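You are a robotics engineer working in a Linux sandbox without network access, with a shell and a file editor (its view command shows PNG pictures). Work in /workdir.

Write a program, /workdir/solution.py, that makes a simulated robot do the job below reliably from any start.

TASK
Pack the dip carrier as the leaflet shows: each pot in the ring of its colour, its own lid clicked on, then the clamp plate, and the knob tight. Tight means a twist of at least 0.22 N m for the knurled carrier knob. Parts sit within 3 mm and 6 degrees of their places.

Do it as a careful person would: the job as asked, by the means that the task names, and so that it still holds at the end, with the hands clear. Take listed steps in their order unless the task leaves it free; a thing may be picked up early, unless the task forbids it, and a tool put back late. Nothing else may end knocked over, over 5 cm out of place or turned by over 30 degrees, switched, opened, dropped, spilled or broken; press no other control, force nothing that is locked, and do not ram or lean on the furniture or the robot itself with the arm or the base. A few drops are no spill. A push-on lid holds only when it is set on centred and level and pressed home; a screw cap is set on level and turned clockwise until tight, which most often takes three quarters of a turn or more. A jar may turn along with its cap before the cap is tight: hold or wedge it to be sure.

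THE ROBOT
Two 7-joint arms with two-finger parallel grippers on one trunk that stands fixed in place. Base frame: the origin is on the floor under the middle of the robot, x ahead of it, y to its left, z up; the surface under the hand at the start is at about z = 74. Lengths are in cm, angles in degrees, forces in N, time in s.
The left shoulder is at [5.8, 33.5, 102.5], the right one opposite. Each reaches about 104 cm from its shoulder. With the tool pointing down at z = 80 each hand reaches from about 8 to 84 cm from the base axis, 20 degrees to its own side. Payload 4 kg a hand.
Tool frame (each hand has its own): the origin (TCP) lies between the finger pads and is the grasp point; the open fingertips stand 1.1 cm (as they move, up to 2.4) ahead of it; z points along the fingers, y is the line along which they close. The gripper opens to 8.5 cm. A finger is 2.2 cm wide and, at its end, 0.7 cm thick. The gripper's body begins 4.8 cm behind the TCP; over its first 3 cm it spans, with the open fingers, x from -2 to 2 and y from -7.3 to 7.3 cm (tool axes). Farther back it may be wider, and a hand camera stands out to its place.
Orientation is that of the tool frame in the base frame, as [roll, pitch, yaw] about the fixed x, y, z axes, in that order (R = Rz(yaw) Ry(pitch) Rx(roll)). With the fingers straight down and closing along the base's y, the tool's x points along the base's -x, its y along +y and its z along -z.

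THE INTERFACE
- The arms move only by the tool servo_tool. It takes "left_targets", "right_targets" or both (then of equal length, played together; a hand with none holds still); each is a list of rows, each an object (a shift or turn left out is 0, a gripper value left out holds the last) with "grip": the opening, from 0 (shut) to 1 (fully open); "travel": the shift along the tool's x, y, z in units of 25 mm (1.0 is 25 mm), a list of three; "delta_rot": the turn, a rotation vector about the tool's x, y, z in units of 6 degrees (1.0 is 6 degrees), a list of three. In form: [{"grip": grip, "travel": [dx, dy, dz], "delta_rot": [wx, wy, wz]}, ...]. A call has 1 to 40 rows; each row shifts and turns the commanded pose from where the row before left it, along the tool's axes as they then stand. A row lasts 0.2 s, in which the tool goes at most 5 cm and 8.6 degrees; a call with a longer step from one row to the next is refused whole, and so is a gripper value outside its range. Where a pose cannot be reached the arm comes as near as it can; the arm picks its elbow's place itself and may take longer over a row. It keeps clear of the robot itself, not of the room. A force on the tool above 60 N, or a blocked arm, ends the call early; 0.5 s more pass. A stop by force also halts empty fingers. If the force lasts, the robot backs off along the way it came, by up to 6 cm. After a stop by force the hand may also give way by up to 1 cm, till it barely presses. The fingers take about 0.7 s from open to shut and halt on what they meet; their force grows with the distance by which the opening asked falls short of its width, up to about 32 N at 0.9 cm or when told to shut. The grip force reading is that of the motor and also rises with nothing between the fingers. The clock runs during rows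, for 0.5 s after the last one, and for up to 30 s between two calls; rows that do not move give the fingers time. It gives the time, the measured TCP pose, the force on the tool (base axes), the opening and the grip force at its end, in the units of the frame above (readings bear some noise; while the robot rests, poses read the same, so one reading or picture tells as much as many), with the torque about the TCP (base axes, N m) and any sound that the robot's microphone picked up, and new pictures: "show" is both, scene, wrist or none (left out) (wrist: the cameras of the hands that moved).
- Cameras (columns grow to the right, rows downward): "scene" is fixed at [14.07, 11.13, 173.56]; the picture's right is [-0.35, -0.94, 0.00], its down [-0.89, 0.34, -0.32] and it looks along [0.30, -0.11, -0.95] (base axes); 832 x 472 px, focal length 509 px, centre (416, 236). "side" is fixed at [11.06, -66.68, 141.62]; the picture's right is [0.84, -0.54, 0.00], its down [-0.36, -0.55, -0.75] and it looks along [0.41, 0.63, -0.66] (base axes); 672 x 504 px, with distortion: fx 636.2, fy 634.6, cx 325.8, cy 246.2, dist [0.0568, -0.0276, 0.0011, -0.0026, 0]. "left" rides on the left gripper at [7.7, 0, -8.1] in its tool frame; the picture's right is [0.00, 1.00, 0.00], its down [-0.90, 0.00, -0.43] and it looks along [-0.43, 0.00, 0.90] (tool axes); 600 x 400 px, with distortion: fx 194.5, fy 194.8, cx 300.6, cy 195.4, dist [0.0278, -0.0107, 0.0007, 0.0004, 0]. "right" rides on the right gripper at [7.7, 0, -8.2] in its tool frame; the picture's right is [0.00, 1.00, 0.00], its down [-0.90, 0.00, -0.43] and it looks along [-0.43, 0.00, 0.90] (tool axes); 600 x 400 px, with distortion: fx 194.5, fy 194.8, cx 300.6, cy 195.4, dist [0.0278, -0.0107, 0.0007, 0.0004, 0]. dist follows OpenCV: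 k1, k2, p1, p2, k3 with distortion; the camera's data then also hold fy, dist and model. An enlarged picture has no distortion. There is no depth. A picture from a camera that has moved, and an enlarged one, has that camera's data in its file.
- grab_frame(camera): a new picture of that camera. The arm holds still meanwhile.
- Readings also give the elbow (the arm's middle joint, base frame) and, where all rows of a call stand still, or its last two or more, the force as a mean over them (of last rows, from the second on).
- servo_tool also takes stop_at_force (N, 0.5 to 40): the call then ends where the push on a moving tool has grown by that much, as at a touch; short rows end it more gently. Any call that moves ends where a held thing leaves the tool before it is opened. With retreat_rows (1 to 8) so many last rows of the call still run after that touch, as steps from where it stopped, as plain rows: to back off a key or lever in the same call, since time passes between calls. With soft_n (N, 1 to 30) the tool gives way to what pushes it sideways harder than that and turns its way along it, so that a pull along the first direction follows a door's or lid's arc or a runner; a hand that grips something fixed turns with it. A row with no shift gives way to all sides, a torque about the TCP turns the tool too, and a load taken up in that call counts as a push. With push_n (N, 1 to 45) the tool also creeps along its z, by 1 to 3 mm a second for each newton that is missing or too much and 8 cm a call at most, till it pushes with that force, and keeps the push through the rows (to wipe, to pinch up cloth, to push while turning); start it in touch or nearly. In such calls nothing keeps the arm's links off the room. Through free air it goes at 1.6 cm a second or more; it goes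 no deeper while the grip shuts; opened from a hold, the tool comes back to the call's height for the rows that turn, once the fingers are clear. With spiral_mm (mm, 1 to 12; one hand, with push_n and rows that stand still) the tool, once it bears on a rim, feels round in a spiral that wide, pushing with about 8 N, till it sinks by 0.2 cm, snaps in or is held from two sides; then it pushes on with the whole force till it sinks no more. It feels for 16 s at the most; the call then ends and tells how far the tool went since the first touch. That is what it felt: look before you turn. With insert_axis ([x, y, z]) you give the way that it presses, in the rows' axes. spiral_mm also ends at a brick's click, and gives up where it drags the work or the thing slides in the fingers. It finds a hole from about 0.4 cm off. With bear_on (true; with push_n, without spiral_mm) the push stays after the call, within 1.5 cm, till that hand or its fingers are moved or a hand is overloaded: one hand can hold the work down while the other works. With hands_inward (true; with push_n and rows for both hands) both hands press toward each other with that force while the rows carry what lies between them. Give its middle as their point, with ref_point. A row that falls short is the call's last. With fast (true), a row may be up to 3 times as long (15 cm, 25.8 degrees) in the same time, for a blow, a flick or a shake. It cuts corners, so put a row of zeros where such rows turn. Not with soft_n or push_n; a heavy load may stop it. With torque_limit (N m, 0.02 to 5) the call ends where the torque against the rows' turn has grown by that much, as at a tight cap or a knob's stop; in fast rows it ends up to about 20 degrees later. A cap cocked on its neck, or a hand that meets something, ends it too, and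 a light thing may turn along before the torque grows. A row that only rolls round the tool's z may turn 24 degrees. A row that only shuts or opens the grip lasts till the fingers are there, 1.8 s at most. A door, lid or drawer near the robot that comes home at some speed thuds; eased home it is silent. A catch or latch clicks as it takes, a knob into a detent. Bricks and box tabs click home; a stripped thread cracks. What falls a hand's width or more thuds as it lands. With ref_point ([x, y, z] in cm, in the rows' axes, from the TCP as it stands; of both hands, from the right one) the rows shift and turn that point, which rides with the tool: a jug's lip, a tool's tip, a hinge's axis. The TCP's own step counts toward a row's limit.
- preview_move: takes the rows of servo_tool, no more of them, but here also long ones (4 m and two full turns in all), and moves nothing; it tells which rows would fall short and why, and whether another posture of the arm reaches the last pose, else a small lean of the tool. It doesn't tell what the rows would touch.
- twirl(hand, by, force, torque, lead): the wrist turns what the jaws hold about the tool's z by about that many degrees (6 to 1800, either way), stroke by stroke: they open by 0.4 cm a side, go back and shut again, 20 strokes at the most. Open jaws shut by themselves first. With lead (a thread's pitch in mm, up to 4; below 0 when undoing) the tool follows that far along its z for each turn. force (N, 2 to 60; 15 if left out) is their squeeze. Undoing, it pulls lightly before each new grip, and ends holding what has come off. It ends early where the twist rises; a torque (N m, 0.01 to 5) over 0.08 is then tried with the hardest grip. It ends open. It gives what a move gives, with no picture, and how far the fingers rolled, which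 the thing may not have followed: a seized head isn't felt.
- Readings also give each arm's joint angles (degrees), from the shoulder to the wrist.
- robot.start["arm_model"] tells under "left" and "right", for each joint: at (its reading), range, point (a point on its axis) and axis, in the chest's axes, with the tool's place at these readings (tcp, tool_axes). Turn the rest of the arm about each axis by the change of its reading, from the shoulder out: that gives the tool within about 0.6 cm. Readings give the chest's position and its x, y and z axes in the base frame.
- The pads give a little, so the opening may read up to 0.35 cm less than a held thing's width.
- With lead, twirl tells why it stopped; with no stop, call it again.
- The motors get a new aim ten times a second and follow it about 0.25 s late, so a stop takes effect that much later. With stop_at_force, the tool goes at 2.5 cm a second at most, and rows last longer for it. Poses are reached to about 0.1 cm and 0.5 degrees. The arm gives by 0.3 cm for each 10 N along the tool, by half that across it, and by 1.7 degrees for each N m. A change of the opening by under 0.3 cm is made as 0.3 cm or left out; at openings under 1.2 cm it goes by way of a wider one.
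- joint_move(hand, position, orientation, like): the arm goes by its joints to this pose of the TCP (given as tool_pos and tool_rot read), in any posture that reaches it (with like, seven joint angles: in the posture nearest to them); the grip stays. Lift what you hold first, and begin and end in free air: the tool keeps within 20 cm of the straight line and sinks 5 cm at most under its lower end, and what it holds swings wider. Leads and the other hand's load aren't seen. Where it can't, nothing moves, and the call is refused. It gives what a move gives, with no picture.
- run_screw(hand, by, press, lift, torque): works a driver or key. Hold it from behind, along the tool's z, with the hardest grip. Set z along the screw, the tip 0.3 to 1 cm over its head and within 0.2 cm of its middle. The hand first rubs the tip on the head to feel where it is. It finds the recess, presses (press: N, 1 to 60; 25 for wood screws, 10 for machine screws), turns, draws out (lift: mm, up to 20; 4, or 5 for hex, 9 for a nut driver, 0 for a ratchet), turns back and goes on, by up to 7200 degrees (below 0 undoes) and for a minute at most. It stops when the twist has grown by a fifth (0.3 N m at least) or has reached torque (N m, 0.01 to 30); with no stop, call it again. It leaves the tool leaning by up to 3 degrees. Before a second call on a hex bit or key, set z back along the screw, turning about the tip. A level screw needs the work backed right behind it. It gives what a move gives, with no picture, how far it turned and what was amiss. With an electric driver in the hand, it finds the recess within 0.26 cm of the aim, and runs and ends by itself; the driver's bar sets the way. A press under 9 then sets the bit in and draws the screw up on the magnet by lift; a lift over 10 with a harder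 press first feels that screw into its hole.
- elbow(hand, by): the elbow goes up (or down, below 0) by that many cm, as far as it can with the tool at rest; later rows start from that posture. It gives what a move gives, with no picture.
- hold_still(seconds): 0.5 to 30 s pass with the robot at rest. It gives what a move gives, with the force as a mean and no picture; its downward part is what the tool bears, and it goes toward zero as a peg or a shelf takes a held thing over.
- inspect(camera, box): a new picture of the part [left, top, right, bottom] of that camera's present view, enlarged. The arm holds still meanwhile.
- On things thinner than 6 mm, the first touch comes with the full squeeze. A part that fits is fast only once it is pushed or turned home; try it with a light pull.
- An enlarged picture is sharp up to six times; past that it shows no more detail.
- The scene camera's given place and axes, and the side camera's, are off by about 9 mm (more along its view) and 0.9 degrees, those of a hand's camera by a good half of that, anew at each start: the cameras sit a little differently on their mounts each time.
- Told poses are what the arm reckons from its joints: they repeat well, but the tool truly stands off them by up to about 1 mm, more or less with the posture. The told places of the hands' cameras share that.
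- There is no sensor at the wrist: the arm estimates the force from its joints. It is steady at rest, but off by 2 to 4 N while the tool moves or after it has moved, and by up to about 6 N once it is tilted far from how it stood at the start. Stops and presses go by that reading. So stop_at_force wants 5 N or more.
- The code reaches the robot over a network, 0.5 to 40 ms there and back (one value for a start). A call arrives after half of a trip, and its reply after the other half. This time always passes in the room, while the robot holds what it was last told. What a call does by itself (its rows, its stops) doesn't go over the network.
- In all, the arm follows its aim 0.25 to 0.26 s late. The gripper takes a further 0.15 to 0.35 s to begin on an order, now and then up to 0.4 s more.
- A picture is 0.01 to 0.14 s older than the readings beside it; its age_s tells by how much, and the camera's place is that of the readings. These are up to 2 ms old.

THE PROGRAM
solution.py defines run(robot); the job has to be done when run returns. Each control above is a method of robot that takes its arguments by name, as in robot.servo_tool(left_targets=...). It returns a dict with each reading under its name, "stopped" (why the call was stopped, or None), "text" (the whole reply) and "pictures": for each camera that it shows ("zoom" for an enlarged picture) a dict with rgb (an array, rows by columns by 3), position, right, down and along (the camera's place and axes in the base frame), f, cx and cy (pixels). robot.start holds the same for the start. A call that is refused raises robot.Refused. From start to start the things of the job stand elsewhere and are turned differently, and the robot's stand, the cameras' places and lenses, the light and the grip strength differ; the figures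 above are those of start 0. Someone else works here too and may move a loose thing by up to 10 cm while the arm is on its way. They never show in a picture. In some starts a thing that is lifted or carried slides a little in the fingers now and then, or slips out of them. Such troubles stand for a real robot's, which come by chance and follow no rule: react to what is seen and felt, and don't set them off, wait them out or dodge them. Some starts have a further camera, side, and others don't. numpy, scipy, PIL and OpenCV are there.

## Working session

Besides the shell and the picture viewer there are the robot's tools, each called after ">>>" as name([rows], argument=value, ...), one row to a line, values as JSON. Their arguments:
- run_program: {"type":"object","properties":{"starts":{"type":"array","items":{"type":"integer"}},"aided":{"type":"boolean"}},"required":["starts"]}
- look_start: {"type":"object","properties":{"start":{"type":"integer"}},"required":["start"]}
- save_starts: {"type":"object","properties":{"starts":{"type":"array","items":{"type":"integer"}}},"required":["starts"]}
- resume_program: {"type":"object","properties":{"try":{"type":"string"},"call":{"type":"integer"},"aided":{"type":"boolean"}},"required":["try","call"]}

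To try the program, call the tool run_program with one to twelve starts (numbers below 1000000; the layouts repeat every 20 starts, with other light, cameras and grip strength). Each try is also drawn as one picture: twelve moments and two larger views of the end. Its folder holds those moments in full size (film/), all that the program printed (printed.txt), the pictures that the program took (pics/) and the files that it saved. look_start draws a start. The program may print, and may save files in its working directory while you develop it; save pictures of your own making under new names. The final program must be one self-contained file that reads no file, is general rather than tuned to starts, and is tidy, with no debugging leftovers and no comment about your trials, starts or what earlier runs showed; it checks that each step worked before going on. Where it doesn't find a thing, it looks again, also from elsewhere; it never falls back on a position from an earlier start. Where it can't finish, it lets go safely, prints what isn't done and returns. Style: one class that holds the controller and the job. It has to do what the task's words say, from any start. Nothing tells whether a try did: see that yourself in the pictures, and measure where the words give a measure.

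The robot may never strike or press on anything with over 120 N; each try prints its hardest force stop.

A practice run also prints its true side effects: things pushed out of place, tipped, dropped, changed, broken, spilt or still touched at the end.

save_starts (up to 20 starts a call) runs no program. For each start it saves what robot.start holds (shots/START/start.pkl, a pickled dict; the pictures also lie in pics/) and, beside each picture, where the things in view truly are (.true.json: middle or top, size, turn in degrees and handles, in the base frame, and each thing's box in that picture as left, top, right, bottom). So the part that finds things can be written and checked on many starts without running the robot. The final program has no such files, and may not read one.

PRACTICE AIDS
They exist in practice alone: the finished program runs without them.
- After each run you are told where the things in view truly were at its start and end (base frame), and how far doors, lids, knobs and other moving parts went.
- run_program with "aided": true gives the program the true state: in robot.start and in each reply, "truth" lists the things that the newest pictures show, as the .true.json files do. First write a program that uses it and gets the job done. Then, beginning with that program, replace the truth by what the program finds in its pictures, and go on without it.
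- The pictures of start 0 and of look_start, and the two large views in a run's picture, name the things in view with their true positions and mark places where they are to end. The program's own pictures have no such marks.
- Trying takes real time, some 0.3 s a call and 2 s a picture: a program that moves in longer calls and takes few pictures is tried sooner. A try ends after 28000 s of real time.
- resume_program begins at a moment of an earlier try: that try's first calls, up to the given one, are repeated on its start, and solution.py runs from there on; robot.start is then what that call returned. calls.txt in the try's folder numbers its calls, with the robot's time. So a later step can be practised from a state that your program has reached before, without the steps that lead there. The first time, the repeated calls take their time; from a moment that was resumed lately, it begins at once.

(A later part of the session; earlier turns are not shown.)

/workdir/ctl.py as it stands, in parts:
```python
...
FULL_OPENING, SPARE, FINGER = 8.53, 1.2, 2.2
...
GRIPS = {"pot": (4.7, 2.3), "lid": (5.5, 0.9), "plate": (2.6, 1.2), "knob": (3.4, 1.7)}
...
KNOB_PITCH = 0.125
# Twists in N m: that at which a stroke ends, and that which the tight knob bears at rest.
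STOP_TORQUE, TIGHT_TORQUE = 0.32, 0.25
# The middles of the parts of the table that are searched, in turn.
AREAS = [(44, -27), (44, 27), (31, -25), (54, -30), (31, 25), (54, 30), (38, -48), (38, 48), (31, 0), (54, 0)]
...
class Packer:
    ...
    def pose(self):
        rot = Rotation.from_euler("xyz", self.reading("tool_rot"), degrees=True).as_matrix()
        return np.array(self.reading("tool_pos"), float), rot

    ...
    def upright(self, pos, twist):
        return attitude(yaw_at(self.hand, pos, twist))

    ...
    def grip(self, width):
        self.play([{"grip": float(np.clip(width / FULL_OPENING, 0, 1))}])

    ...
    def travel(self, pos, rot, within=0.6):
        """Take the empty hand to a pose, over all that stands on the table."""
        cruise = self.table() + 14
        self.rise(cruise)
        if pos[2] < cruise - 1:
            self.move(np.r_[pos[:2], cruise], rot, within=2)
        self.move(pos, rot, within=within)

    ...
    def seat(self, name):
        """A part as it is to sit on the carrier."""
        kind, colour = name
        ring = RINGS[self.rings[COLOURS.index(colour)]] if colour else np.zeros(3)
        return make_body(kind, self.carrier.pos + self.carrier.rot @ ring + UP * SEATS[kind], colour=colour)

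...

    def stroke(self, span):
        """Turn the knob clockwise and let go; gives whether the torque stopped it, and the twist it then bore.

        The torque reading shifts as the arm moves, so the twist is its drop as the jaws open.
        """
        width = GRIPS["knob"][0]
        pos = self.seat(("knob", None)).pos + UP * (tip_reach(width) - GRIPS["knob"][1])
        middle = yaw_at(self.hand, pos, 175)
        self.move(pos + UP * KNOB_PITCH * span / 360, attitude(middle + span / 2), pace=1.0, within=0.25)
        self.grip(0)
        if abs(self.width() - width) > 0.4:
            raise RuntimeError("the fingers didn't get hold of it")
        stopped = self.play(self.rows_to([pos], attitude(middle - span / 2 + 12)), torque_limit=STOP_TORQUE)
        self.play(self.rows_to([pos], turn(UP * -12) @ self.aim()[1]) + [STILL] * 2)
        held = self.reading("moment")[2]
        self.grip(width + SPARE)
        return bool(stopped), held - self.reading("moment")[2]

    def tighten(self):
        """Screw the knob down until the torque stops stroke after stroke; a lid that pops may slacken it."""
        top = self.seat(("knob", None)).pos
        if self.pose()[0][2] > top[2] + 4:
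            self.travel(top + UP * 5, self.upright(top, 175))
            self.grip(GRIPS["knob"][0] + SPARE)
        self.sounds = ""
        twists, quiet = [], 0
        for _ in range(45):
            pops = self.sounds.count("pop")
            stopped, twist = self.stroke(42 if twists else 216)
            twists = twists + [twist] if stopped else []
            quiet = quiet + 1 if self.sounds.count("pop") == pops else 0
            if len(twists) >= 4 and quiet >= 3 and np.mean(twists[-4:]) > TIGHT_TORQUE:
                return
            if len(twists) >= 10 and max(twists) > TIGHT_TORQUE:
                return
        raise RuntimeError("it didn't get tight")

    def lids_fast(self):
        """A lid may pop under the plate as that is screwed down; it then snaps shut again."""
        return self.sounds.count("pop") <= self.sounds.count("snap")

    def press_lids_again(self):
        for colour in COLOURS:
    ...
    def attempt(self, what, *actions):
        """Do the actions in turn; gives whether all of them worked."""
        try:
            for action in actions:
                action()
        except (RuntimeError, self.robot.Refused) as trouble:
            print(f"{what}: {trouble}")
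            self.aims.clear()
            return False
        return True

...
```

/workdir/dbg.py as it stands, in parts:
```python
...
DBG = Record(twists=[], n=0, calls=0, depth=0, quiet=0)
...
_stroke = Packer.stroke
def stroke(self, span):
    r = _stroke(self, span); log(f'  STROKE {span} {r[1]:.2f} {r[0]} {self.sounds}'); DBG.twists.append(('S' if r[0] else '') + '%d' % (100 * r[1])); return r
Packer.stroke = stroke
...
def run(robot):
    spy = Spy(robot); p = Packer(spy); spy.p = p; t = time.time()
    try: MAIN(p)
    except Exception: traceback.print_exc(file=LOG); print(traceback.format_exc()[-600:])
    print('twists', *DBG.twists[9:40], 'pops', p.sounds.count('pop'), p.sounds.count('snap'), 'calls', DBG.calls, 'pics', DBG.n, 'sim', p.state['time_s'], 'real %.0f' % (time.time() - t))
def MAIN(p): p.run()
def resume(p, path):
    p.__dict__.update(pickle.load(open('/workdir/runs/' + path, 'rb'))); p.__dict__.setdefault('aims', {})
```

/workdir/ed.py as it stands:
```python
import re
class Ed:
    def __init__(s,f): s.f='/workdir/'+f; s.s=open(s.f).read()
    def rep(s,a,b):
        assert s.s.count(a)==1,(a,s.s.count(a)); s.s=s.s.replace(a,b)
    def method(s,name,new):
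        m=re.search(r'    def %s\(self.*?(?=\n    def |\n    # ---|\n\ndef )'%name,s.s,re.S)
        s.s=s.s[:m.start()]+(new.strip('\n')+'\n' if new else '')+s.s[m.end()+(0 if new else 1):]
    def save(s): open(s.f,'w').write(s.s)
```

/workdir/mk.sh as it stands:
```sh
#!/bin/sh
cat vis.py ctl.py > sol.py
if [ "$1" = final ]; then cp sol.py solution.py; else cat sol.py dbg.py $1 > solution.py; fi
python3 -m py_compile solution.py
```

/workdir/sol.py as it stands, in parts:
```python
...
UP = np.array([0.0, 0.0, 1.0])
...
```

```bash
cd /workdir; python3 - <<'E'
from ed import Ed
e=Ed('ctl.py')
e.rep('''# Twists in N m: that at which a stroke ends, and that which the tight knob bears at rest.
STOP_TORQUE, TIGHT_TORQUE = 0.32, 0.25
''','''# A stroke's span and the torque (N m) that ends it; the twist that the tight knob bears at rest.
LONG_STROKE, SHORT_STROKE, TIGHT_TORQUE = (216, 0.32), (42, 0.27), 0.25
''')
e.rep('def stroke(self, span):','def stroke(self, span, torque):')
e.rep('torque_limit=STOP_TORQUE','torque_limit=torque')
e.method('tighten','''
    def tighten(self):
        """Run the knob down in long strokes; once it resists, short ones have to find it firm again and again.

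        A lid that pops under the plate may slacken it, so more strokes follow then.
        """
        top = self.seat(("knob", None)).pos
        if self.pose()[0][2] > top[2] + 4:
            self.travel(top + UP * 5, self.upright(top, 175))
            self.grip(GRIPS["knob"][0] + SPARE)
        self.sounds = ""
        twists, free, quiet = [], 0, 0
        for _ in range(60):
            pops = self.sounds.count("pop")
            stopped, twist = self.stroke(*(SHORT_STROKE if twists else LONG_STROKE))
            if stopped or twist > TIGHT_TORQUE:
                twists, free = twists + [twist], 0
            else:
                twists, free = [] if free else twists, free + 1
            quiet = quiet + 1 if self.sounds.count("pop") == pops else 0
            if len(twists) >= (5 if quiet >= 3 else 9) and max(twists[1:]) > TIGHT_TORQUE:
                return
        raise RuntimeError("it didn't get tight")
''')
e.save()
e=Ed('dbg.py')
e.rep("def stroke(self, span):\n    r = _stroke(self, span)","def stroke(self, span, torque):\n    r = _stroke(self, span, torque)")
e.rep("DBG.twists.append(('S' if r[0] else '')","DBG.twists.append(('L' if span > 100 else '') + ('S' if r[0] else '')")
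e.rep("*DBG.twists[9:40]","*DBG.twists[:50]")
e.save()
E
cat > k2.py <<'E'
def MAIN(p):
    resume(p,'023_start217/state299.pkl'); p.hand='right'
    def knob():
        r=p.robot.r.grab_frame(camera='right')
        k={t['name']:t for t in r['truth']}.get('knurled carrier knob')
        return k and k['yaw']
    st=p.stroke
    def stroke(*a):
        r=st(*a); print(a,r[0],'%.2f'%r[1],knob(),p.sounds); return r
    p.stroke=stroke
    p.grip(4.6); p.tighten()
E
./mk.sh k2.py
```

```text
(no output)
```

>>> resume_program(try="023_start217", call=374, aided=true)

```text
start 217: the program ran to its end; ended at 780 s after 37 calls; force stops 0; side effects: none; picture: runs/025_start217/film.png
truly, at the start (base frame, cm): slate dip carrier middle [47.8, -4.0, 78.5], turned -90.0 degrees; red dip pot middle [31.7, -23.4, 76.5], turned -27.0 degrees; yellow dip pot middle [44.4, 14.0, 76.8], turned -125.0 degrees; green dip pot middle [36.2, 13.9, 76.8], turned 89.0 degrees; blue dip pot middle [48.5, -34.8, 76.8], turned 36.0 degrees; white dip pot middle [36.3, 22.9, 76.8], turned 89.0 degrees; clamp plate middle [56.8, -24.5, 75.6], turned 88.0 degrees; red dip lid middle [54.2, 13.6, 75.3], turned 89.0 degrees; yellow dip lid middle [45.2, -22.6, 75.3], turned 88.0 degrees; green dip lid middle [54.3, 22.6, 75.3], turned 89.0 degrees; blue dip lid middle [46.4, 24.3, 75.3], turned 58.0 degrees; white dip lid middle [52.2, -42.6, 75.3], turned -5.0 degrees; knurled carrier knob middle [38.6, -39.5, 76.0], turned -73.0 degrees; dip pot board middle [47.3, 20.7, 74.4], turned -91.0 degrees; dip lid board middle [47.8, -29.7, 74.4], turned -92.0 degrees
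truly, at the end (base frame, cm): slate dip carrier middle [47.8, -4.0, 78.5], turned -90.0 degrees; red dip pot middle [41.1, -4.1, 77.6], turned -50.0 degrees; yellow dip pot middle [45.8, -10.4, 77.6], turned -146.0 degrees; green dip pot middle [53.3, -8.1, 77.6], turned 68.0 degrees; white dip pot middle [45.8, 2.5, 77.6], turned 77.0 degrees; clamp plate middle [47.9, -4.0, 80.7], turned 113.0 degrees; red dip lid middle [41.1, -4.1, 79.3], turned 65.0 degrees; yellow dip lid middle [45.8, -10.4, 79.3], turned 103.0 degrees; green dip lid middle [53.3, -8.1, 79.4], turned 79.0 degrees; blue dip lid middle [53.4, -0.1, 79.3], turned 35.0 degrees; white dip lid middle [45.8, 2.5, 79.3], turned 16.0 degrees; knurled carrier knob middle [47.8, -4.0, 82.8], turned -117.0 degrees; dip pot board middle [47.3, 20.7, 74.4], turned -91.0 degrees; dip lid board middle [47.8, -29.7, 74.4], turned -92.0 degrees; dip carrier leaflet middle [78.0, -8.2, 87.3], turned -96.0 degrees
(216, 0.32) True 0.14 -53.0 
(42, 0.27) False 0.29 -87.0 
(42, 0.27) True 0.45 -111.0 popsnap
(42, 0.27) True 0.09 -115.0 popsnap
(42, 0.27) True 0.14 -116.0 popsnap
(42, 0.27) False -0.34 -117.0 popsnap
twists LS14 29 S45 S9 S14 -34 pops 1 1 calls 31 pics 0 sim 780.2 real 115
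```

```bash
cd /workdir; python3 - <<'E'
from ed import Ed
e=Ed('ctl.py')
e.rep("except (RuntimeError, self.robot.Refused) as trouble:","except (RuntimeError, ValueError, self.robot.Refused) as trouble:")
e.rep('''            if stopped or twist > TIGHT_TORQUE:
                twists, free = twists + [twist], 0
            else:
                twists, free = [] if free else twists, free + 1
            quiet = quiet + 1 if self.sounds.count("pop") == pops else 0
            if len(twists) >= (5 if quiet >= 3 else 9) and max(twists[1:]) > TIGHT_TORQUE:
                return
''','''            quiet = quiet + 1 if self.sounds.count("pop") == pops else 0
            free = 0 if stopped or twist > TIGHT_TORQUE else free + 1
            if free > 1:
                twists = []
            elif not free:
                twists.append(twist)
                if len(twists) >= (5 if quiet >= 3 else 9) and max(twists[1:]) > TIGHT_TORQUE:
                    return
''')
e.save()
E
./mk.sh final; grep -c "dbg\|MAIN\|pickle\|open(" solution.py; wc -l solution.py; awk 'length>120' solution.py
```

```text
0
1233 solution.py
```

>>> run_program(starts=[300,302,304,307,309,312,313,315,316,318])

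```text
start 300: the program ran to its end; ended at 827 s after 467 calls; force stops 0; side effects: none; picture: runs/026_start300/film.png
truly, at the start (base frame, cm): slate dip carrier middle [43.4, 0.9, 78.5], turned 1.0 degrees; red dip pot middle [33.2, -17.3, 76.8], turned 67.0 degrees; yellow dip pot middle [45.4, 21.1, 76.8], turned 92.0 degrees; green dip pot middle [38.3, 18.6, 76.8], turned 64.0 degrees; blue dip pot middle [44.6, -33.4, 76.8], turned -136.0 degrees; white dip pot middle [36.1, 29.8, 76.8], turned 92.0 degrees; clamp plate middle [56.6, -18.5, 75.6], turned 90.0 degrees; red dip lid middle [54.4, 21.5, 75.3], turned 92.0 degrees; yellow dip lid middle [42.5, -18.6, 75.3], turned -17.0 degrees; green dip lid middle [54.1, 30.5, 75.3], turned 92.0 degrees; blue dip lid middle [45.1, 30.1, 75.3], turned 92.0 degrees; white dip lid middle [54.0, -33.8, 75.3], turned 31.0 degrees; knurled carrier knob middle [33.6, -31.5, 76.0], turned 54.0 degrees; dip lid board middle [47.8, -24.0, 74.4], turned -90.0 degrees; dip pot board middle [47.2, 28.2, 74.4], turned -88.0 degrees; dip carrier leaflet middle [77.8, -6.9, 87.3], turned -85.0 degrees
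truly, at the end (base frame, cm): slate dip carrier middle [43.4, 1.0, 78.5], turned 1.0 degrees; red dip pot middle [43.6, -5.9, 77.6], turned 25.0 degrees; yellow dip pot middle [50.0, -1.0, 77.6], turned 131.0 degrees; green dip pot middle [47.4, 6.4, 77.6], turned 55.0 degrees; blue dip pot middle [39.4, 6.3, 77.6], turned -112.0 degrees; white dip pot middle [37.1, -1.2, 77.6], turned 48.0 degrees; clamp plate middle [43.4, 1.0, 80.7], turned 116.0 degrees; red dip lid middle [43.6, -5.9, 79.4], turned 61.0 degrees; yellow dip lid middle [50.0, -1.0, 79.3], turned -8.0 degrees; green dip lid middle [47.3, 6.4, 79.4], turned 74.0 degrees; blue dip lid middle [39.4, 6.3, 79.3], turned 90.0 degrees; white dip lid middle [37.1, -1.2, 79.3], turned 125.0 degrees; knurled carrier knob middle [43.4, 1.0, 82.8], turned 12.0 degrees; dip pot board middle [47.2, 28.2, 74.4], turned -88.0 degrees; dip lid board middle [47.8, -24.0, 74.4], turned -90.0 degrees
white pot: it slipped out of the fingers
the carrier is packed

start 302: the program ran to its end; ended at 758 s after 415 calls; force stops 0; side effects: none; picture: runs/026_start302/film.png
truly, at the start (base frame, cm): slate dip carrier middle [51.7, 1.4, 78.5], turned -91.0 degrees; red dip pot middle [38.9, -18.3, 76.8], turned -91.0 degrees; yellow dip pot middle [48.9, 16.7, 76.8], turned -104.0 degrees; green dip pot middle [41.8, 19.0, 76.8], turned 90.0 degrees; blue dip pot middle [48.4, -25.0, 76.8], turned -89.0 degrees; white dip pot middle [42.2, 31.5, 76.8], turned -133.0 degrees; clamp plate middle [61.6, -18.3, 75.6], turned 92.0 degrees; red dip lid middle [62.2, 17.1, 75.3], turned -73.0 degrees; yellow dip lid middle [49.9, -17.2, 75.3], turned 92.0 degrees; green dip lid middle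 [59.8, 30.1, 75.3], turned 69.0 degrees; blue dip lid middle [51.0, 31.4, 75.3], turned -158.0 degrees; white dip lid middle [49.6, -35.0, 75.3], turned -16.0 degrees; knurled carrier knob middle [35.0, -28.7, 75.2], turned 167.0 degrees; dip lid board middle [53.0, -24.1, 74.4], turned -88.0 degrees; dip pot board middle [52.8, 26.0, 74.4], turned -90.0 degrees
truly, at the end (base frame, cm): slate dip carrier middle [51.7, 1.4, 78.5], turned -91.0 degrees; red dip pot middle [45.0, 1.5, 77.6], turned -73.0 degrees; yellow dip pot middle [49.4, -4.9, 77.6], turned -100.0 degrees; green dip pot middle [57.2, -2.8, 77.6], turned 58.0 degrees; blue dip pot middle [57.4, 5.2, 77.6], turned -105.0 degrees; white dip pot middle [49.8, 8.0, 77.6], turned -101.0 degrees; clamp plate middle [51.6, 1.4, 80.7], turned 113.0 degrees; red dip lid middle [45.0, 1.5, 79.4], turned -139.0 degrees; yellow dip lid middle [49.4, -4.9, 79.4], turned 106.0 degrees; green dip lid middle [57.2, -2.8, 79.4], turned 20.0 degrees; blue dip lid middle [57.4, 5.2, 79.4], turned 173.0 degrees; white dip lid middle [49.8, 8.0, 79.4], turned -7.0 degrees; knurled carrier knob middle [51.7, 1.4, 82.8], turned -166.0 degrees; dip pot board middle [52.8, 26.0, 74.4], turned -90.0 degrees; dip lid board middle [53.0, -24.1, 74.4], turned -88.0 degrees
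the carrier is packed

start 304: the program ran to its end; ended at 799 s after 437 calls; force stops 0; side effects: none; picture: runs/026_start304/film.png
truly, at the start (base frame, cm): slate dip carrier middle [52.8, 1.0, 78.5], turned -90.0 degrees; red dip pot middle [44.1, -17.9, 76.8], turned -94.0 degrees; yellow dip pot middle [50.9, 16.0, 76.8], turned -150.0 degrees; green dip pot middle [43.2, 21.1, 76.8], turned -57.0 degrees; blue dip pot middle [44.0, -30.8, 76.8], turned 11.0 degrees; white dip pot middle [41.1, 28.2, 76.8], turned 88.0 degrees; clamp plate middle [62.3, -18.2, 75.6], turned 90.0 degrees; red dip lid middle [58.9, 18.7, 75.3], turned 88.0 degrees; yellow dip lid middle [50.8, -16.7, 75.3], turned 90.0 degrees; green dip lid middle [59.1, 27.7, 75.3], turned 88.0 degrees; blue dip lid middle [50.0, 30.8, 75.3], turned 166.0 degrees; white dip lid middle [55.5, -35.9, 75.3], turned 73.0 degrees; knurled carrier knob middle [34.2, -25.3, 75.2], turned 156.0 degrees; dip pot board middle [52.1, 25.9, 74.4], turned -92.0 degrees; dip lid board middle [53.5, -23.7, 74.4], turned -90.0 degrees
truly, at the end (base frame, cm): slate dip carrier middle [52.8, 1.0, 78.5], turned -90.0 degrees; red dip pot middle [46.1, 1.0, 77.6], turned -54.0 degrees; yellow dip pot middle [50.7, -5.4, 77.6], turned -170.0 degrees; green dip pot middle [58.2, -3.1, 77.6], turned -96.0 degrees; blue dip pot middle [58.3, 4.9, 77.6], turned -59.0 degrees; white dip pot middle [50.8, 7.6, 77.6], turned 66.0 degrees; clamp plate middle [52.8, 1.1, 80.7], turned 111.0 degrees; red dip lid middle [46.1, 1.0, 79.3], turned 29.0 degrees; yellow dip lid middle [50.7, -5.4, 79.3], turned 101.0 degrees; green dip lid middle [58.2, -3.1, 79.4], turned 47.0 degrees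; blue dip lid middle [58.3, 4.9, 79.3], turned 140.0 degrees; white dip lid middle [50.8, 7.6, 79.3], turned 82.0 degrees; knurled carrier knob middle [52.8, 1.0, 82.8], turned 69.0 degrees; dip pot board middle [52.1, 25.9, 74.4], turned -92.0 degrees; dip lid board middle [53.5, -23.7, 74.4], turned -90.0 degrees
the carrier is packed

start 307: the program ran to its end; ended at 778 s after 421 calls; force stops 0; side effects: none; picture: runs/026_start307/film.png
truly, at the start (base frame, cm): slate dip carrier middle [52.8, 1.0, 78.5], turned -90.0 degrees; red dip pot middle [40.0, -13.6, 76.8], turned -104.0 degrees; yellow dip pot middle [48.1, 16.2, 76.8], turned -177.0 degrees; green dip pot middle [40.9, 17.9, 76.8], turned 168.0 degrees; blue dip pot middle [58.0, -37.6, 76.6], turned -101.0 degrees; white dip pot middle [41.8, 28.0, 76.8], turned 90.0 degrees; clamp plate middle [61.6, -18.5, 75.6], turned 90.0 degrees; red dip lid middle [62.3, 16.8, 75.3], turned 67.0 degrees; yellow dip lid middle [50.0, -17.0, 75.3], turned 90.0 degrees; green dip lid middle [62.4, 25.7, 75.3], turned 52.0 degrees; blue dip lid middle [48.9, 27.7, 75.3], turned 165.0 degrees; white dip lid middle [45.4, -35.2, 75.3], turned 41.0 degrees; knurled carrier knob middle [60.8, -28.5, 76.0], turned 140.0 degrees; dip lid board middle [52.8, -24.0, 74.4], turned -90.0 degrees; dip pot board middle [52.8, 26.0, 74.4], turned -90.0 degrees; dip carrier leaflet middle [82.1, 3.1, 87.3], turned -94.0 degrees
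truly, at the end (base frame, cm): slate dip carrier middle [52.8, 1.0, 78.5], turned -90.0 degrees; red dip pot middle [46.1, 1.0, 77.6], turned -93.0 degrees; yellow dip pot middle [50.8, -5.4, 77.6], turned -178.0 degrees; green dip pot middle [58.4, -3.0, 77.6], turned 139.0 degrees; blue dip pot middle [58.3, 4.9, 77.6], turned -150.0 degrees; white dip pot middle [50.8, 7.5, 77.6], turned 87.0 degrees; clamp plate middle [52.8, 1.1, 80.7], turned 111.0 degrees; red dip lid middle [46.1, 1.0, 79.3], turned 3.0 degrees; yellow dip lid middle [50.8, -5.4, 79.3], turned 102.0 degrees; green dip lid middle [58.3, -3.0, 79.3], turned 14.0 degrees; blue dip lid middle [58.3, 4.9, 79.3], turned 145.0 degrees; white dip lid middle [50.8, 7.5, 79.3], turned 50.0 degrees; knurled carrier knob middle [52.8, 1.0, 82.8], turned 68.0 degrees; dip pot board middle [52.8, 26.0, 74.4], turned -90.0 degrees; dip lid board middle [52.8, -24.0, 74.4], turned -90.0 degrees
the carrier is packed

start 309: the program ran to its end; ended at 750 s after 400 calls; force stops 0; side effects: none; picture: runs/026_start309/film.png
truly, at the start (base frame, cm): slate dip carrier middle [47.1, -4.0, 78.5], turned 1.0 degrees; red dip pot middle [28.1, -21.9, 76.8], turned -63.0 degrees; yellow dip pot middle [34.4, 18.5, 76.8], turned 76.0 degrees; green dip pot middle [32.0, 10.8, 76.8], turned -83.0 degrees; blue dip pot middle [48.4, -34.6, 76.8], turned -62.0 degrees; white dip pot middle [31.7, 26.3, 76.8], turned -170.0 degrees; clamp plate middle [51.6, -23.8, 75.6], turned 88.0 degrees; red dip lid middle [50.0, 14.8, 75.3], turned 93.0 degrees; yellow dip lid middle [40.1, -21.9, 75.3], turned 88.0 degrees; green dip lid middle [49.7, 23.8, 75.3], turned 93.0 degrees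; blue dip lid middle [41.0, 26.4, 75.3], turned -71.0 degrees; white dip lid middle [25.9, -31.4, 75.0], turned 165.0 degrees; knurled carrier knob middle [42.1, -42.6, 75.5], turned -170.0 degrees; dip pot board middle [42.7, 21.5, 74.4], turned -87.0 degrees; dip carrier leaflet middle [73.9, -2.5, 87.3], turned -81.0 degrees; dip lid board middle [42.7, -29.0, 74.4], turned -92.0 degrees
truly, at the end (base frame, cm): slate dip carrier middle [47.1, -4.0, 78.5], turned 0.0 degrees; red dip pot middle [47.2, -10.9, 77.6], turned -103.0 degrees; yellow dip pot middle [53.7, -6.0, 77.6], turned 126.0 degrees; green dip pot middle [51.1, 1.5, 77.6], turned -77.0 degrees; blue dip pot middle [43.1, 1.4, 77.6], turned -17.0 degrees; white dip pot middle [40.6, -6.1, 77.6], turned 144.0 degrees; clamp plate middle [47.1, -4.1, 80.7], turned 112.0 degrees; red dip lid middle [47.2, -10.9, 79.3], turned 68.0 degrees; yellow dip lid middle [53.7, -6.0, 79.4], turned 130.0 degrees; green dip lid middle [51.1, 1.5, 79.3], turned 82.0 degrees; blue dip lid middle [43.1, 1.4, 79.3], turned -126.0 degrees; white dip lid middle [40.6, -6.1, 79.4], turned -72.0 degrees; knurled carrier knob middle [47.1, -4.0, 82.8], turned 152.0 degrees; dip lid board middle [42.7, -29.0, 74.4], turned -92.0 degrees; dip pot board middle [42.7, 21.5, 74.4], turned -87.0 degrees; tea towel middle [71.7, 46.9, 76.2], its own corners [[73.0, 60.5, 74.1], [65.9, 46.3, 74.1], [79.4, 35.5, 74.1], [73.9, 43.9, 79.4]], 19% lying open
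the carrier is packed

start 312: the program ran to its end; ended at 744 s after 399 calls; force stops 0; side effects: none; picture: runs/026_start312/film.png
truly, at the start (base frame, cm): slate dip carrier middle [41.4, -3.9, 78.5], turned -88.0 degrees; red dip pot middle [29.6, -21.6, 76.8], turned 0.0 degrees; yellow dip pot middle [40.8, 14.0, 76.8], turned 90.0 degrees; green dip pot middle [32.2, 13.0, 76.8], turned -53.0 degrees; blue dip pot middle [38.9, -29.6, 76.8], turned -42.0 degrees; white dip pot middle [35.0, 25.8, 76.8], turned 8.0 degrees; clamp plate middle [51.6, -23.5, 75.6], turned 90.0 degrees; red dip lid middle [49.8, 14.0, 75.3], turned 90.0 degrees; yellow dip lid middle [41.0, -19.6, 75.3], turned 73.0 degrees; green dip lid middle [49.8, 23.0, 75.3], turned 90.0 degrees; blue dip lid middle [42.2, 22.0, 75.3], turned 7.0 degrees; white dip lid middle [49.1, -34.4, 75.3], turned 73.0 degrees; knurled carrier knob middle [28.1, -38.6, 76.0], turned -8.0 degrees; dip lid board middle [42.8, -29.0, 74.4], turned -90.0 degrees; dip pot board middle [42.8, 21.0, 74.4], turned -90.0 degrees; dip carrier leaflet middle [70.9, -6.1, 87.3], turned -86.0 degrees
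truly, at the end (base frame, cm): slate dip carrier middle [41.4, -3.9, 78.5], turned -88.0 degrees; red dip pot middle [34.7, -4.2, 77.6], turned 19.0 degrees; yellow dip pot middle [39.6, -10.4, 77.6], turned 67.0 degrees; green dip pot middle [47.1, -7.7, 77.6], turned -72.0 degrees; blue dip pot middle [46.8, 0.2, 77.6], turned -44.0 degrees; white dip pot middle [39.1, 2.5, 77.6], turned 49.0 degrees; clamp plate middle [41.5, -3.9, 80.7], turned 121.0 degrees; red dip lid middle [34.7, -4.2, 79.3], turned 38.0 degrees; yellow dip lid middle [39.6, -10.4, 79.4], turned 86.0 degrees; green dip lid middle [47.1, -7.7, 79.3], turned 177.0 degrees; blue dip lid middle [46.8, 0.2, 79.3], turned -7.0 degrees; white dip lid middle [39.1, 2.5, 79.3], turned 85.0 degrees; knurled carrier knob middle [41.4, -3.9, 82.8], turned -81.0 degrees; dip lid board middle [42.8, -29.0, 74.4], turned -90.0 degrees; dip pot board middle [42.8, 21.0, 74.4], turned -90.0 degrees; tea towel middle [71.7, 46.9, 76.2], its own corners [[73.0, 60.5, 74.1], [65.9, 46.3, 74.1], [79.4, 35.5, 74.1], [73.9, 43.9, 79.4]], 19% lying open
the carrier is packed

start 313: the program ran to its end; ended at 780 s after 433 calls; force stops 0; side effects: none; picture: runs/026_start313/film.png
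truly, at the start (base frame, cm): slate dip carrier middle [43.0, 1.4, 78.5], turned -90.0 degrees; red dip pot middle [28.5, -17.0, 76.8], turned 15.0 degrees; yellow dip pot middle [40.5, 21.6, 76.8], turned 176.0 degrees; green dip pot middle [31.8, 19.0, 76.8], turned 90.0 degrees; blue dip pot middle [53.6, -37.4, 76.6], turned -158.0 degrees; white dip pot middle [31.0, 30.8, 76.8], turned 24.0 degrees; clamp plate middle [51.6, -18.5, 75.6], turned 90.0 degrees; red dip lid middle [49.1, 17.9, 75.3], turned 180.0 degrees; yellow dip lid middle [40.8, -16.0, 75.3], turned -163.0 degrees; green dip lid middle [52.1, 31.0, 75.3], turned -14.0 degrees; blue dip lid middle [40.0, 29.9, 75.3], turned 114.0 degrees; white dip lid middle [30.1, -35.5, 75.3], turned 34.0 degrees; knurled carrier knob middle [43.2, -34.8, 76.0], turned -15.0 degrees; dip lid board middle [42.8, -24.0, 74.4], turned -90.0 degrees; dip pot board middle [42.8, 26.0, 74.4], turned -90.0 degrees; dip carrier leaflet middle [74.6, -0.6, 87.3], turned -81.0 degrees
truly, at the end (base frame, cm): slate dip carrier middle [43.0, 1.5, 78.5], turned -90.0 degrees; red dip pot middle [36.3, 1.4, 77.6], turned 46.0 degrees; yellow dip pot middle [40.9, -5.0, 77.6], turned 147.0 degrees; green dip pot middle [48.6, -2.6, 77.6], turned 67.0 degrees; blue dip pot middle [48.6, 5.3, 77.6], turned -139.0 degrees; white dip pot middle [41.0, 8.0, 77.6], turned 0.0 degrees; clamp plate middle [43.0, 1.4, 80.7], turned 121.0 degrees; red dip lid middle [36.3, 1.4, 79.3], turned 123.0 degrees; yellow dip lid middle [40.9, -5.0, 79.3], turned -150.0 degrees; green dip lid middle [48.6, -2.6, 79.4], turned -15.0 degrees; blue dip lid middle [48.6, 5.3, 79.3], turned 87.0 degrees; white dip lid middle [41.0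, 8.0, 79.4], turned 100.0 degrees; knurled carrier knob middle [43.0, 1.5, 82.8], turned -17.0 degrees; dip pot board middle [42.8, 26.0, 74.4], turned -90.0 degrees; dip lid board middle [42.8, -24.0, 74.4], turned -90.0 degrees; tea towel middle [71.7, 51.9, 76.2], its own corners [[73.0, 65.5, 74.1], [65.9, 51.3, 74.1], [79.4, 40.5, 74.1], [73.9, 48.9, 79.4]], 19% lying open
the carrier is packed

start 315: the program ran to its end; ended at 790 s after 436 calls; force stops 0; side effects: none; picture: runs/026_start315/film.png
truly, at the start (base frame, cm): slate dip carrier middle [42.8, 1.0, 78.5], turned -90.0 degrees; red dip pot middle [30.1, -15.4, 76.8], turned -114.0 degrees; yellow dip pot middle [39.8, 16.6, 76.8], turned 41.0 degrees; green dip pot middle [31.8, 19.0, 76.8], turned 90.0 degrees; blue dip pot middle [31.7, -30.5, 76.8], turned 157.0 degrees; white dip pot middle [31.5, 31.1, 76.8], turned -114.0 degrees; clamp plate middle [52.0, -18.6, 75.6], turned 91.0 degrees; red dip lid middle [49.8, 19.0, 75.3], turned 90.0 degrees; yellow dip lid middle [40.4, -17.4, 75.3], turned 91.0 degrees; green dip lid middle [49.9, 32.0, 75.3], turned 14.0 degrees; blue dip lid middle [40.8, 28.0, 75.3], turned 90.0 degrees; white dip lid middle [46.1, -35.6, 75.3], turned 95.0 degrees; knurled carrier knob middle [39.2, -29.6, 76.0], turned -134.0 degrees; dip lid board middle [43.3, -24.3, 74.4], turned -89.0 degrees; dip pot board middle [42.8, 26.0, 74.4], turned -90.0 degrees; dip carrier leaflet middle [73.3, 9.9, 87.3], turned -97.0 degrees
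truly, at the end (base frame, cm): slate dip carrier middle [42.8, 1.0, 78.5], turned -90.0 degrees; red dip pot middle [36.1, 1.0, 77.6], turned -102.0 degrees; yellow dip pot middle [40.8, -5.4, 77.6], turned 25.0 degrees; green dip pot middle [48.4, -3.1, 77.6], turned 60.0 degrees; blue dip pot middle [48.4, 5.0, 77.6], turned 142.0 degrees; white dip pot middle [40.8, 7.5, 77.6], turned -139.0 degrees; clamp plate middle [42.9, 1.0, 80.7], turned 116.0 degrees; red dip lid middle [36.1, 1.0, 79.4], turned 31.0 degrees; yellow dip lid middle [40.8, -5.4, 79.3], turned 105.0 degrees; green dip lid middle [48.3, -3.1, 79.3], turned -29.0 degrees; blue dip lid middle [48.4, 5.0, 79.3], turned 65.0 degrees; white dip lid middle [40.8, 7.5, 79.3], turned 172.0 degrees; knurled carrier knob middle [42.8, 1.0, 82.8], turned 177.0 degrees; dip pot board middle [42.8, 26.0, 74.4], turned -90.0 degrees; dip lid board middle [43.3, -24.3, 74.4], turned -89.0 degrees; tea towel middle [71.7, 51.9, 76.2], its own corners [[73.0, 65.5, 74.1], [65.9, 51.3, 74.1], [79.4, 40.5, 74.1], [74.0, 48.9, 79.4]], 19% lying open
the carrier is packed

start 316: the program ran to its end; ended at 888 s after 484 calls; force stops 0; side effects: none; picture: runs/026_start316/film.png
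truly, at the start (base frame, cm): slate dip carrier middle [42.8, -4.0, 78.5], turned -90.0 degrees; red dip pot middle [31.8, -22.0, 76.8], turned 90.0 degrees; yellow dip pot middle [42.1, 13.2, 76.8], turned -6.0 degrees; green dip pot middle [31.8, 14.0, 76.8], turned 90.0 degrees; blue dip pot middle [52.5, -40.7, 76.8], turned 111.0 degrees; white dip pot middle [31.8, 23.0, 76.8], turned 90.0 degrees; clamp plate middle [51.6, -23.5, 75.6], turned 90.0 degrees; red dip lid middle [49.8, 14.0, 75.3], turned 90.0 degrees; yellow dip lid middle [40.5, -24.0, 75.3], turned 83.0 degrees; green dip lid middle [49.2, 26.9, 75.3], turned -128.0 degrees; blue dip lid middle [40.8, 23.0, 75.3], turned 90.0 degrees; white dip lid middle [38.9, -40.9, 75.3], turned 165.0 degrees; knurled carrier knob middle [53.3, -33.4, 76.0], turned 86.0 degrees; dip pot board middle [42.8, 21.0, 74.4], turned -90.0 degrees; dip carrier leaflet middle [73.6, -0.7, 87.3], turned -102.0 degrees; dip lid board middle [42.8, -29.0, 74.4], turned -90.0 degrees
truly, at the end (base frame, cm): slate dip carrier middle [42.8, -4.0, 78.5], turned -90.0 degrees; red dip pot middle [36.0, -3.9, 77.6], turned 116.0 degrees; yellow dip pot middle [40.7, -10.4, 77.6], turned -29.0 degrees; green dip pot middle [48.4, -8.1, 77.6], turned 71.0 degrees; blue dip pot middle [48.4, -0.1, 77.6], turned -179.0 degrees; white dip pot middle [40.8, 2.5, 77.6], turned 83.0 degrees; clamp plate middle [42.8, -4.0, 80.7], turned 116.0 degrees; red dip lid middle [36.0, -3.9, 79.3], turned 70.0 degrees; yellow dip lid middle [40.7, -10.4, 79.3], turned 95.0 degrees; green dip lid middle [48.4, -8.1, 79.3], turned -164.0 degrees; blue dip lid middle [48.4, -0.1, 79.4], turned 69.0 degrees; white dip lid middle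 [40.8, 2.5, 79.3], turned -106.0 degrees; knurled carrier knob middle [42.8, -4.0, 82.8], turned 38.0 degrees; dip lid board middle [42.8, -29.0, 74.4], turned -90.0 degrees; dip pot board middle [42.8, 21.0, 74.4], turned -90.0 degrees; tea towel middle [71.7, 46.9, 76.2], its own corners [[73.0, 60.5, 74.1], [65.9, 46.3, 74.1], [79.4, 35.5, 74.1], [73.9, 43.9, 79.4]], 19% lying open
blue pot: it slipped out of the fingers
the carrier is packed

start 318: the program ran to its end; ended at 741 s after 402 calls; force stops 0; side effects: none; picture: runs/026_start318/film.png
truly, at the start (base frame, cm): slate dip carrier middle [49.6, -3.9, 78.5], turned -88.0 degrees; red dip pot middle [36.0, -20.5, 76.8], turned -151.0 degrees; yellow dip pot middle [43.0, 12.0, 76.8], turned 17.0 degrees; green dip pot middle [35.9, 14.5, 76.8], turned 89.0 degrees; blue dip pot middle [29.5, -30.0, 76.0], turned 158.0 degrees; white dip pot middle [38.5, 20.5, 76.8], turned 0.0 degrees; clamp plate middle [56.6, -23.5, 75.6], turned 90.0 degrees; red dip lid middle [53.9, 14.0, 75.3], turned 89.0 degrees; yellow dip lid middle [45.0, -22.0, 75.3], turned 90.0 degrees; green dip lid middle [56.5, 24.3, 75.3], turned 146.0 degrees; blue dip lid middle [45.8, 26.4, 75.3], turned 161.0 degrees; white dip lid middle [40.1, -38.2, 75.3], turned 35.0 degrees; knurled carrier knob middle [51.3, -41.0, 76.0], turned 93.0 degrees; dip pot board middle [47.1, 21.2, 74.4], turned -91.0 degrees; dip lid board middle [47.8, -29.0, 74.4], turned -90.0 degrees
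truly, at the end (base frame, cm): slate dip carrier middle [49.6, -3.9, 78.5], turned -88.0 degrees; red dip pot middle [42.9, -4.1, 77.6], turned -136.0 degrees; yellow dip pot middle [47.7, -10.4, 77.6], turned 19.0 degrees; green dip pot middle [55.2, -7.8, 77.6], turned 69.0 degrees; blue dip pot middle [55.0, 0.2, 77.6], turned 136.0 degrees; white dip pot middle [47.3, 2.6, 77.6], turned -10.0 degrees; clamp plate middle [49.6, -3.9, 80.7], turned 107.0 degrees; red dip lid middle [42.9, -4.1, 79.3], turned 65.0 degrees; yellow dip lid middle [47.7, -10.4, 79.3], turned 108.0 degrees; green dip lid middle [55.2, -7.8, 79.4], turned 111.0 degrees; blue dip lid middle [55.0, 0.2, 79.3], turned 137.0 degrees; white dip lid middle [47.3, 2.6, 79.4], turned 53.0 degrees; knurled carrier knob middle [49.6, -3.9, 82.8], turned 59.0 degrees; dip lid board middle [47.8, -29.0, 74.4], turned -90.0 degrees; dip pot board middle [47.1, 21.2, 74.4], turned -91.0 degrees
the carrier is packed
```

View /workdir/runs/026_start300/film.png

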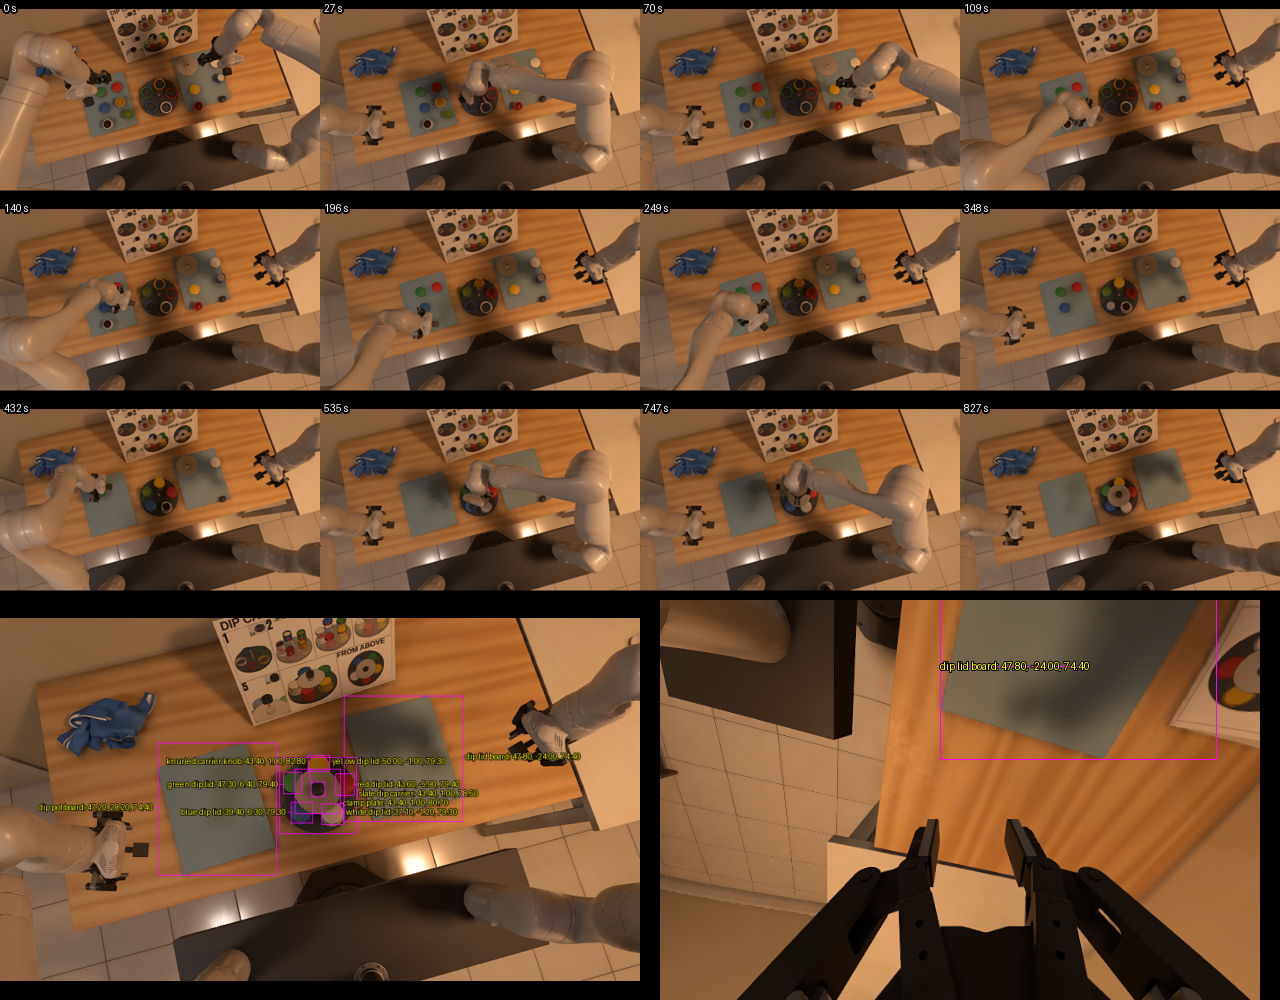

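View /workdir/runs/026_start316/film.png

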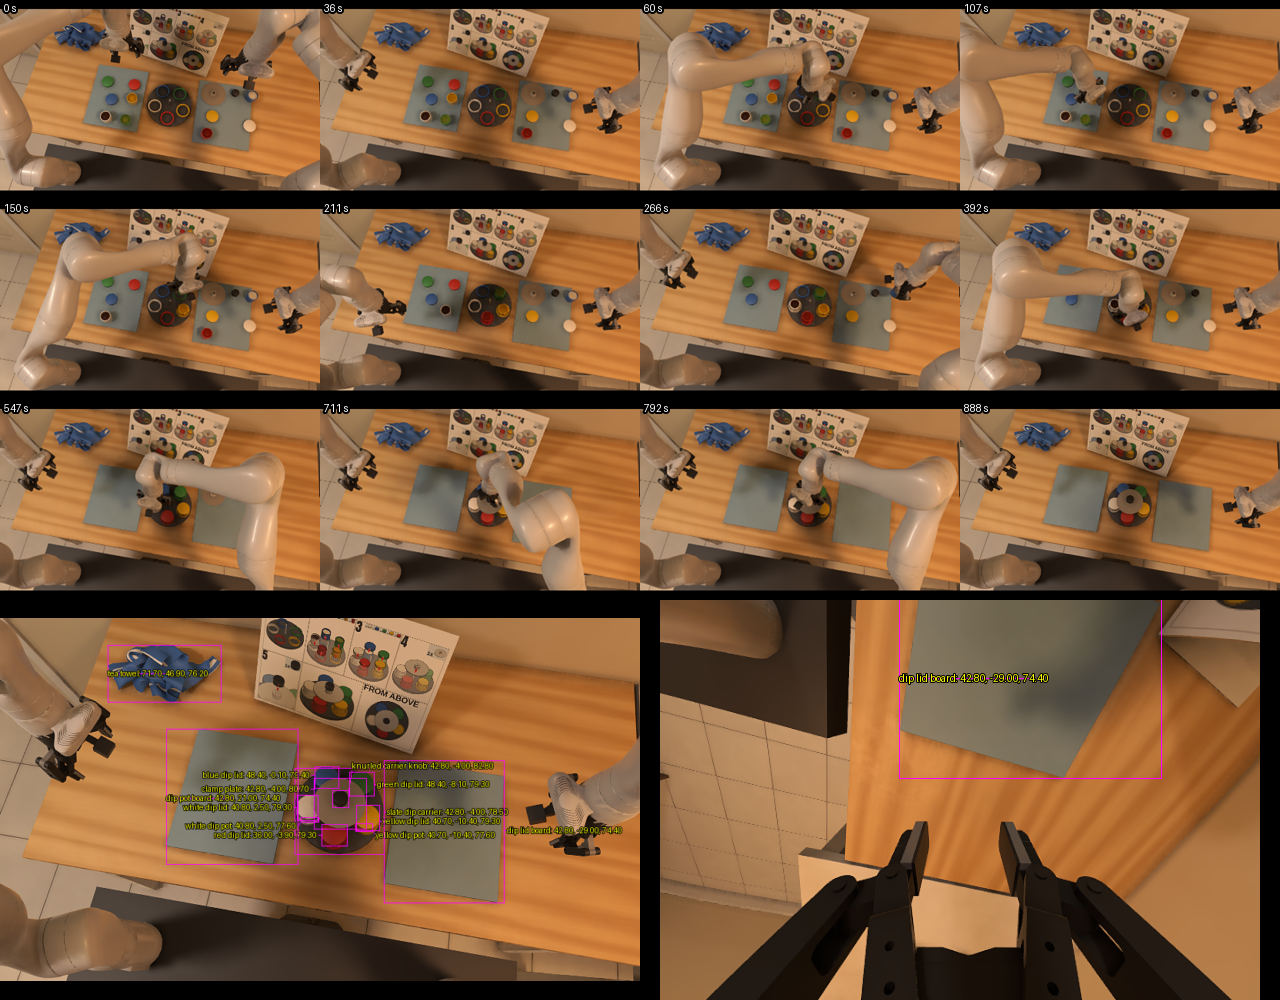

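```bash
cd /workdir; ls runs/026_start300 runs/026_start300/film; ls runs/026_start300/pics | tail -4; grep -c . runs/026_start300/calls.txt; grep -v "servo_tool$\|inspect$" runs/026_start3{00,16}/calls.txt | head
```

```text
runs/026_start300:
calls.txt
film
film.png
pics
printed.txt
solution.py

runs/026_start300/film:
00_0s.png
01_27s.png
02_70s.png
03_109s.png
04_140s.png
05_196s.png
06_249s.png
07_348s.png
08_432s.png
09_535s.png
10_747s.png
11_827s.png
407_zoom.json
407_zoom.png
515_zoom.json
515_zoom.png
467
```

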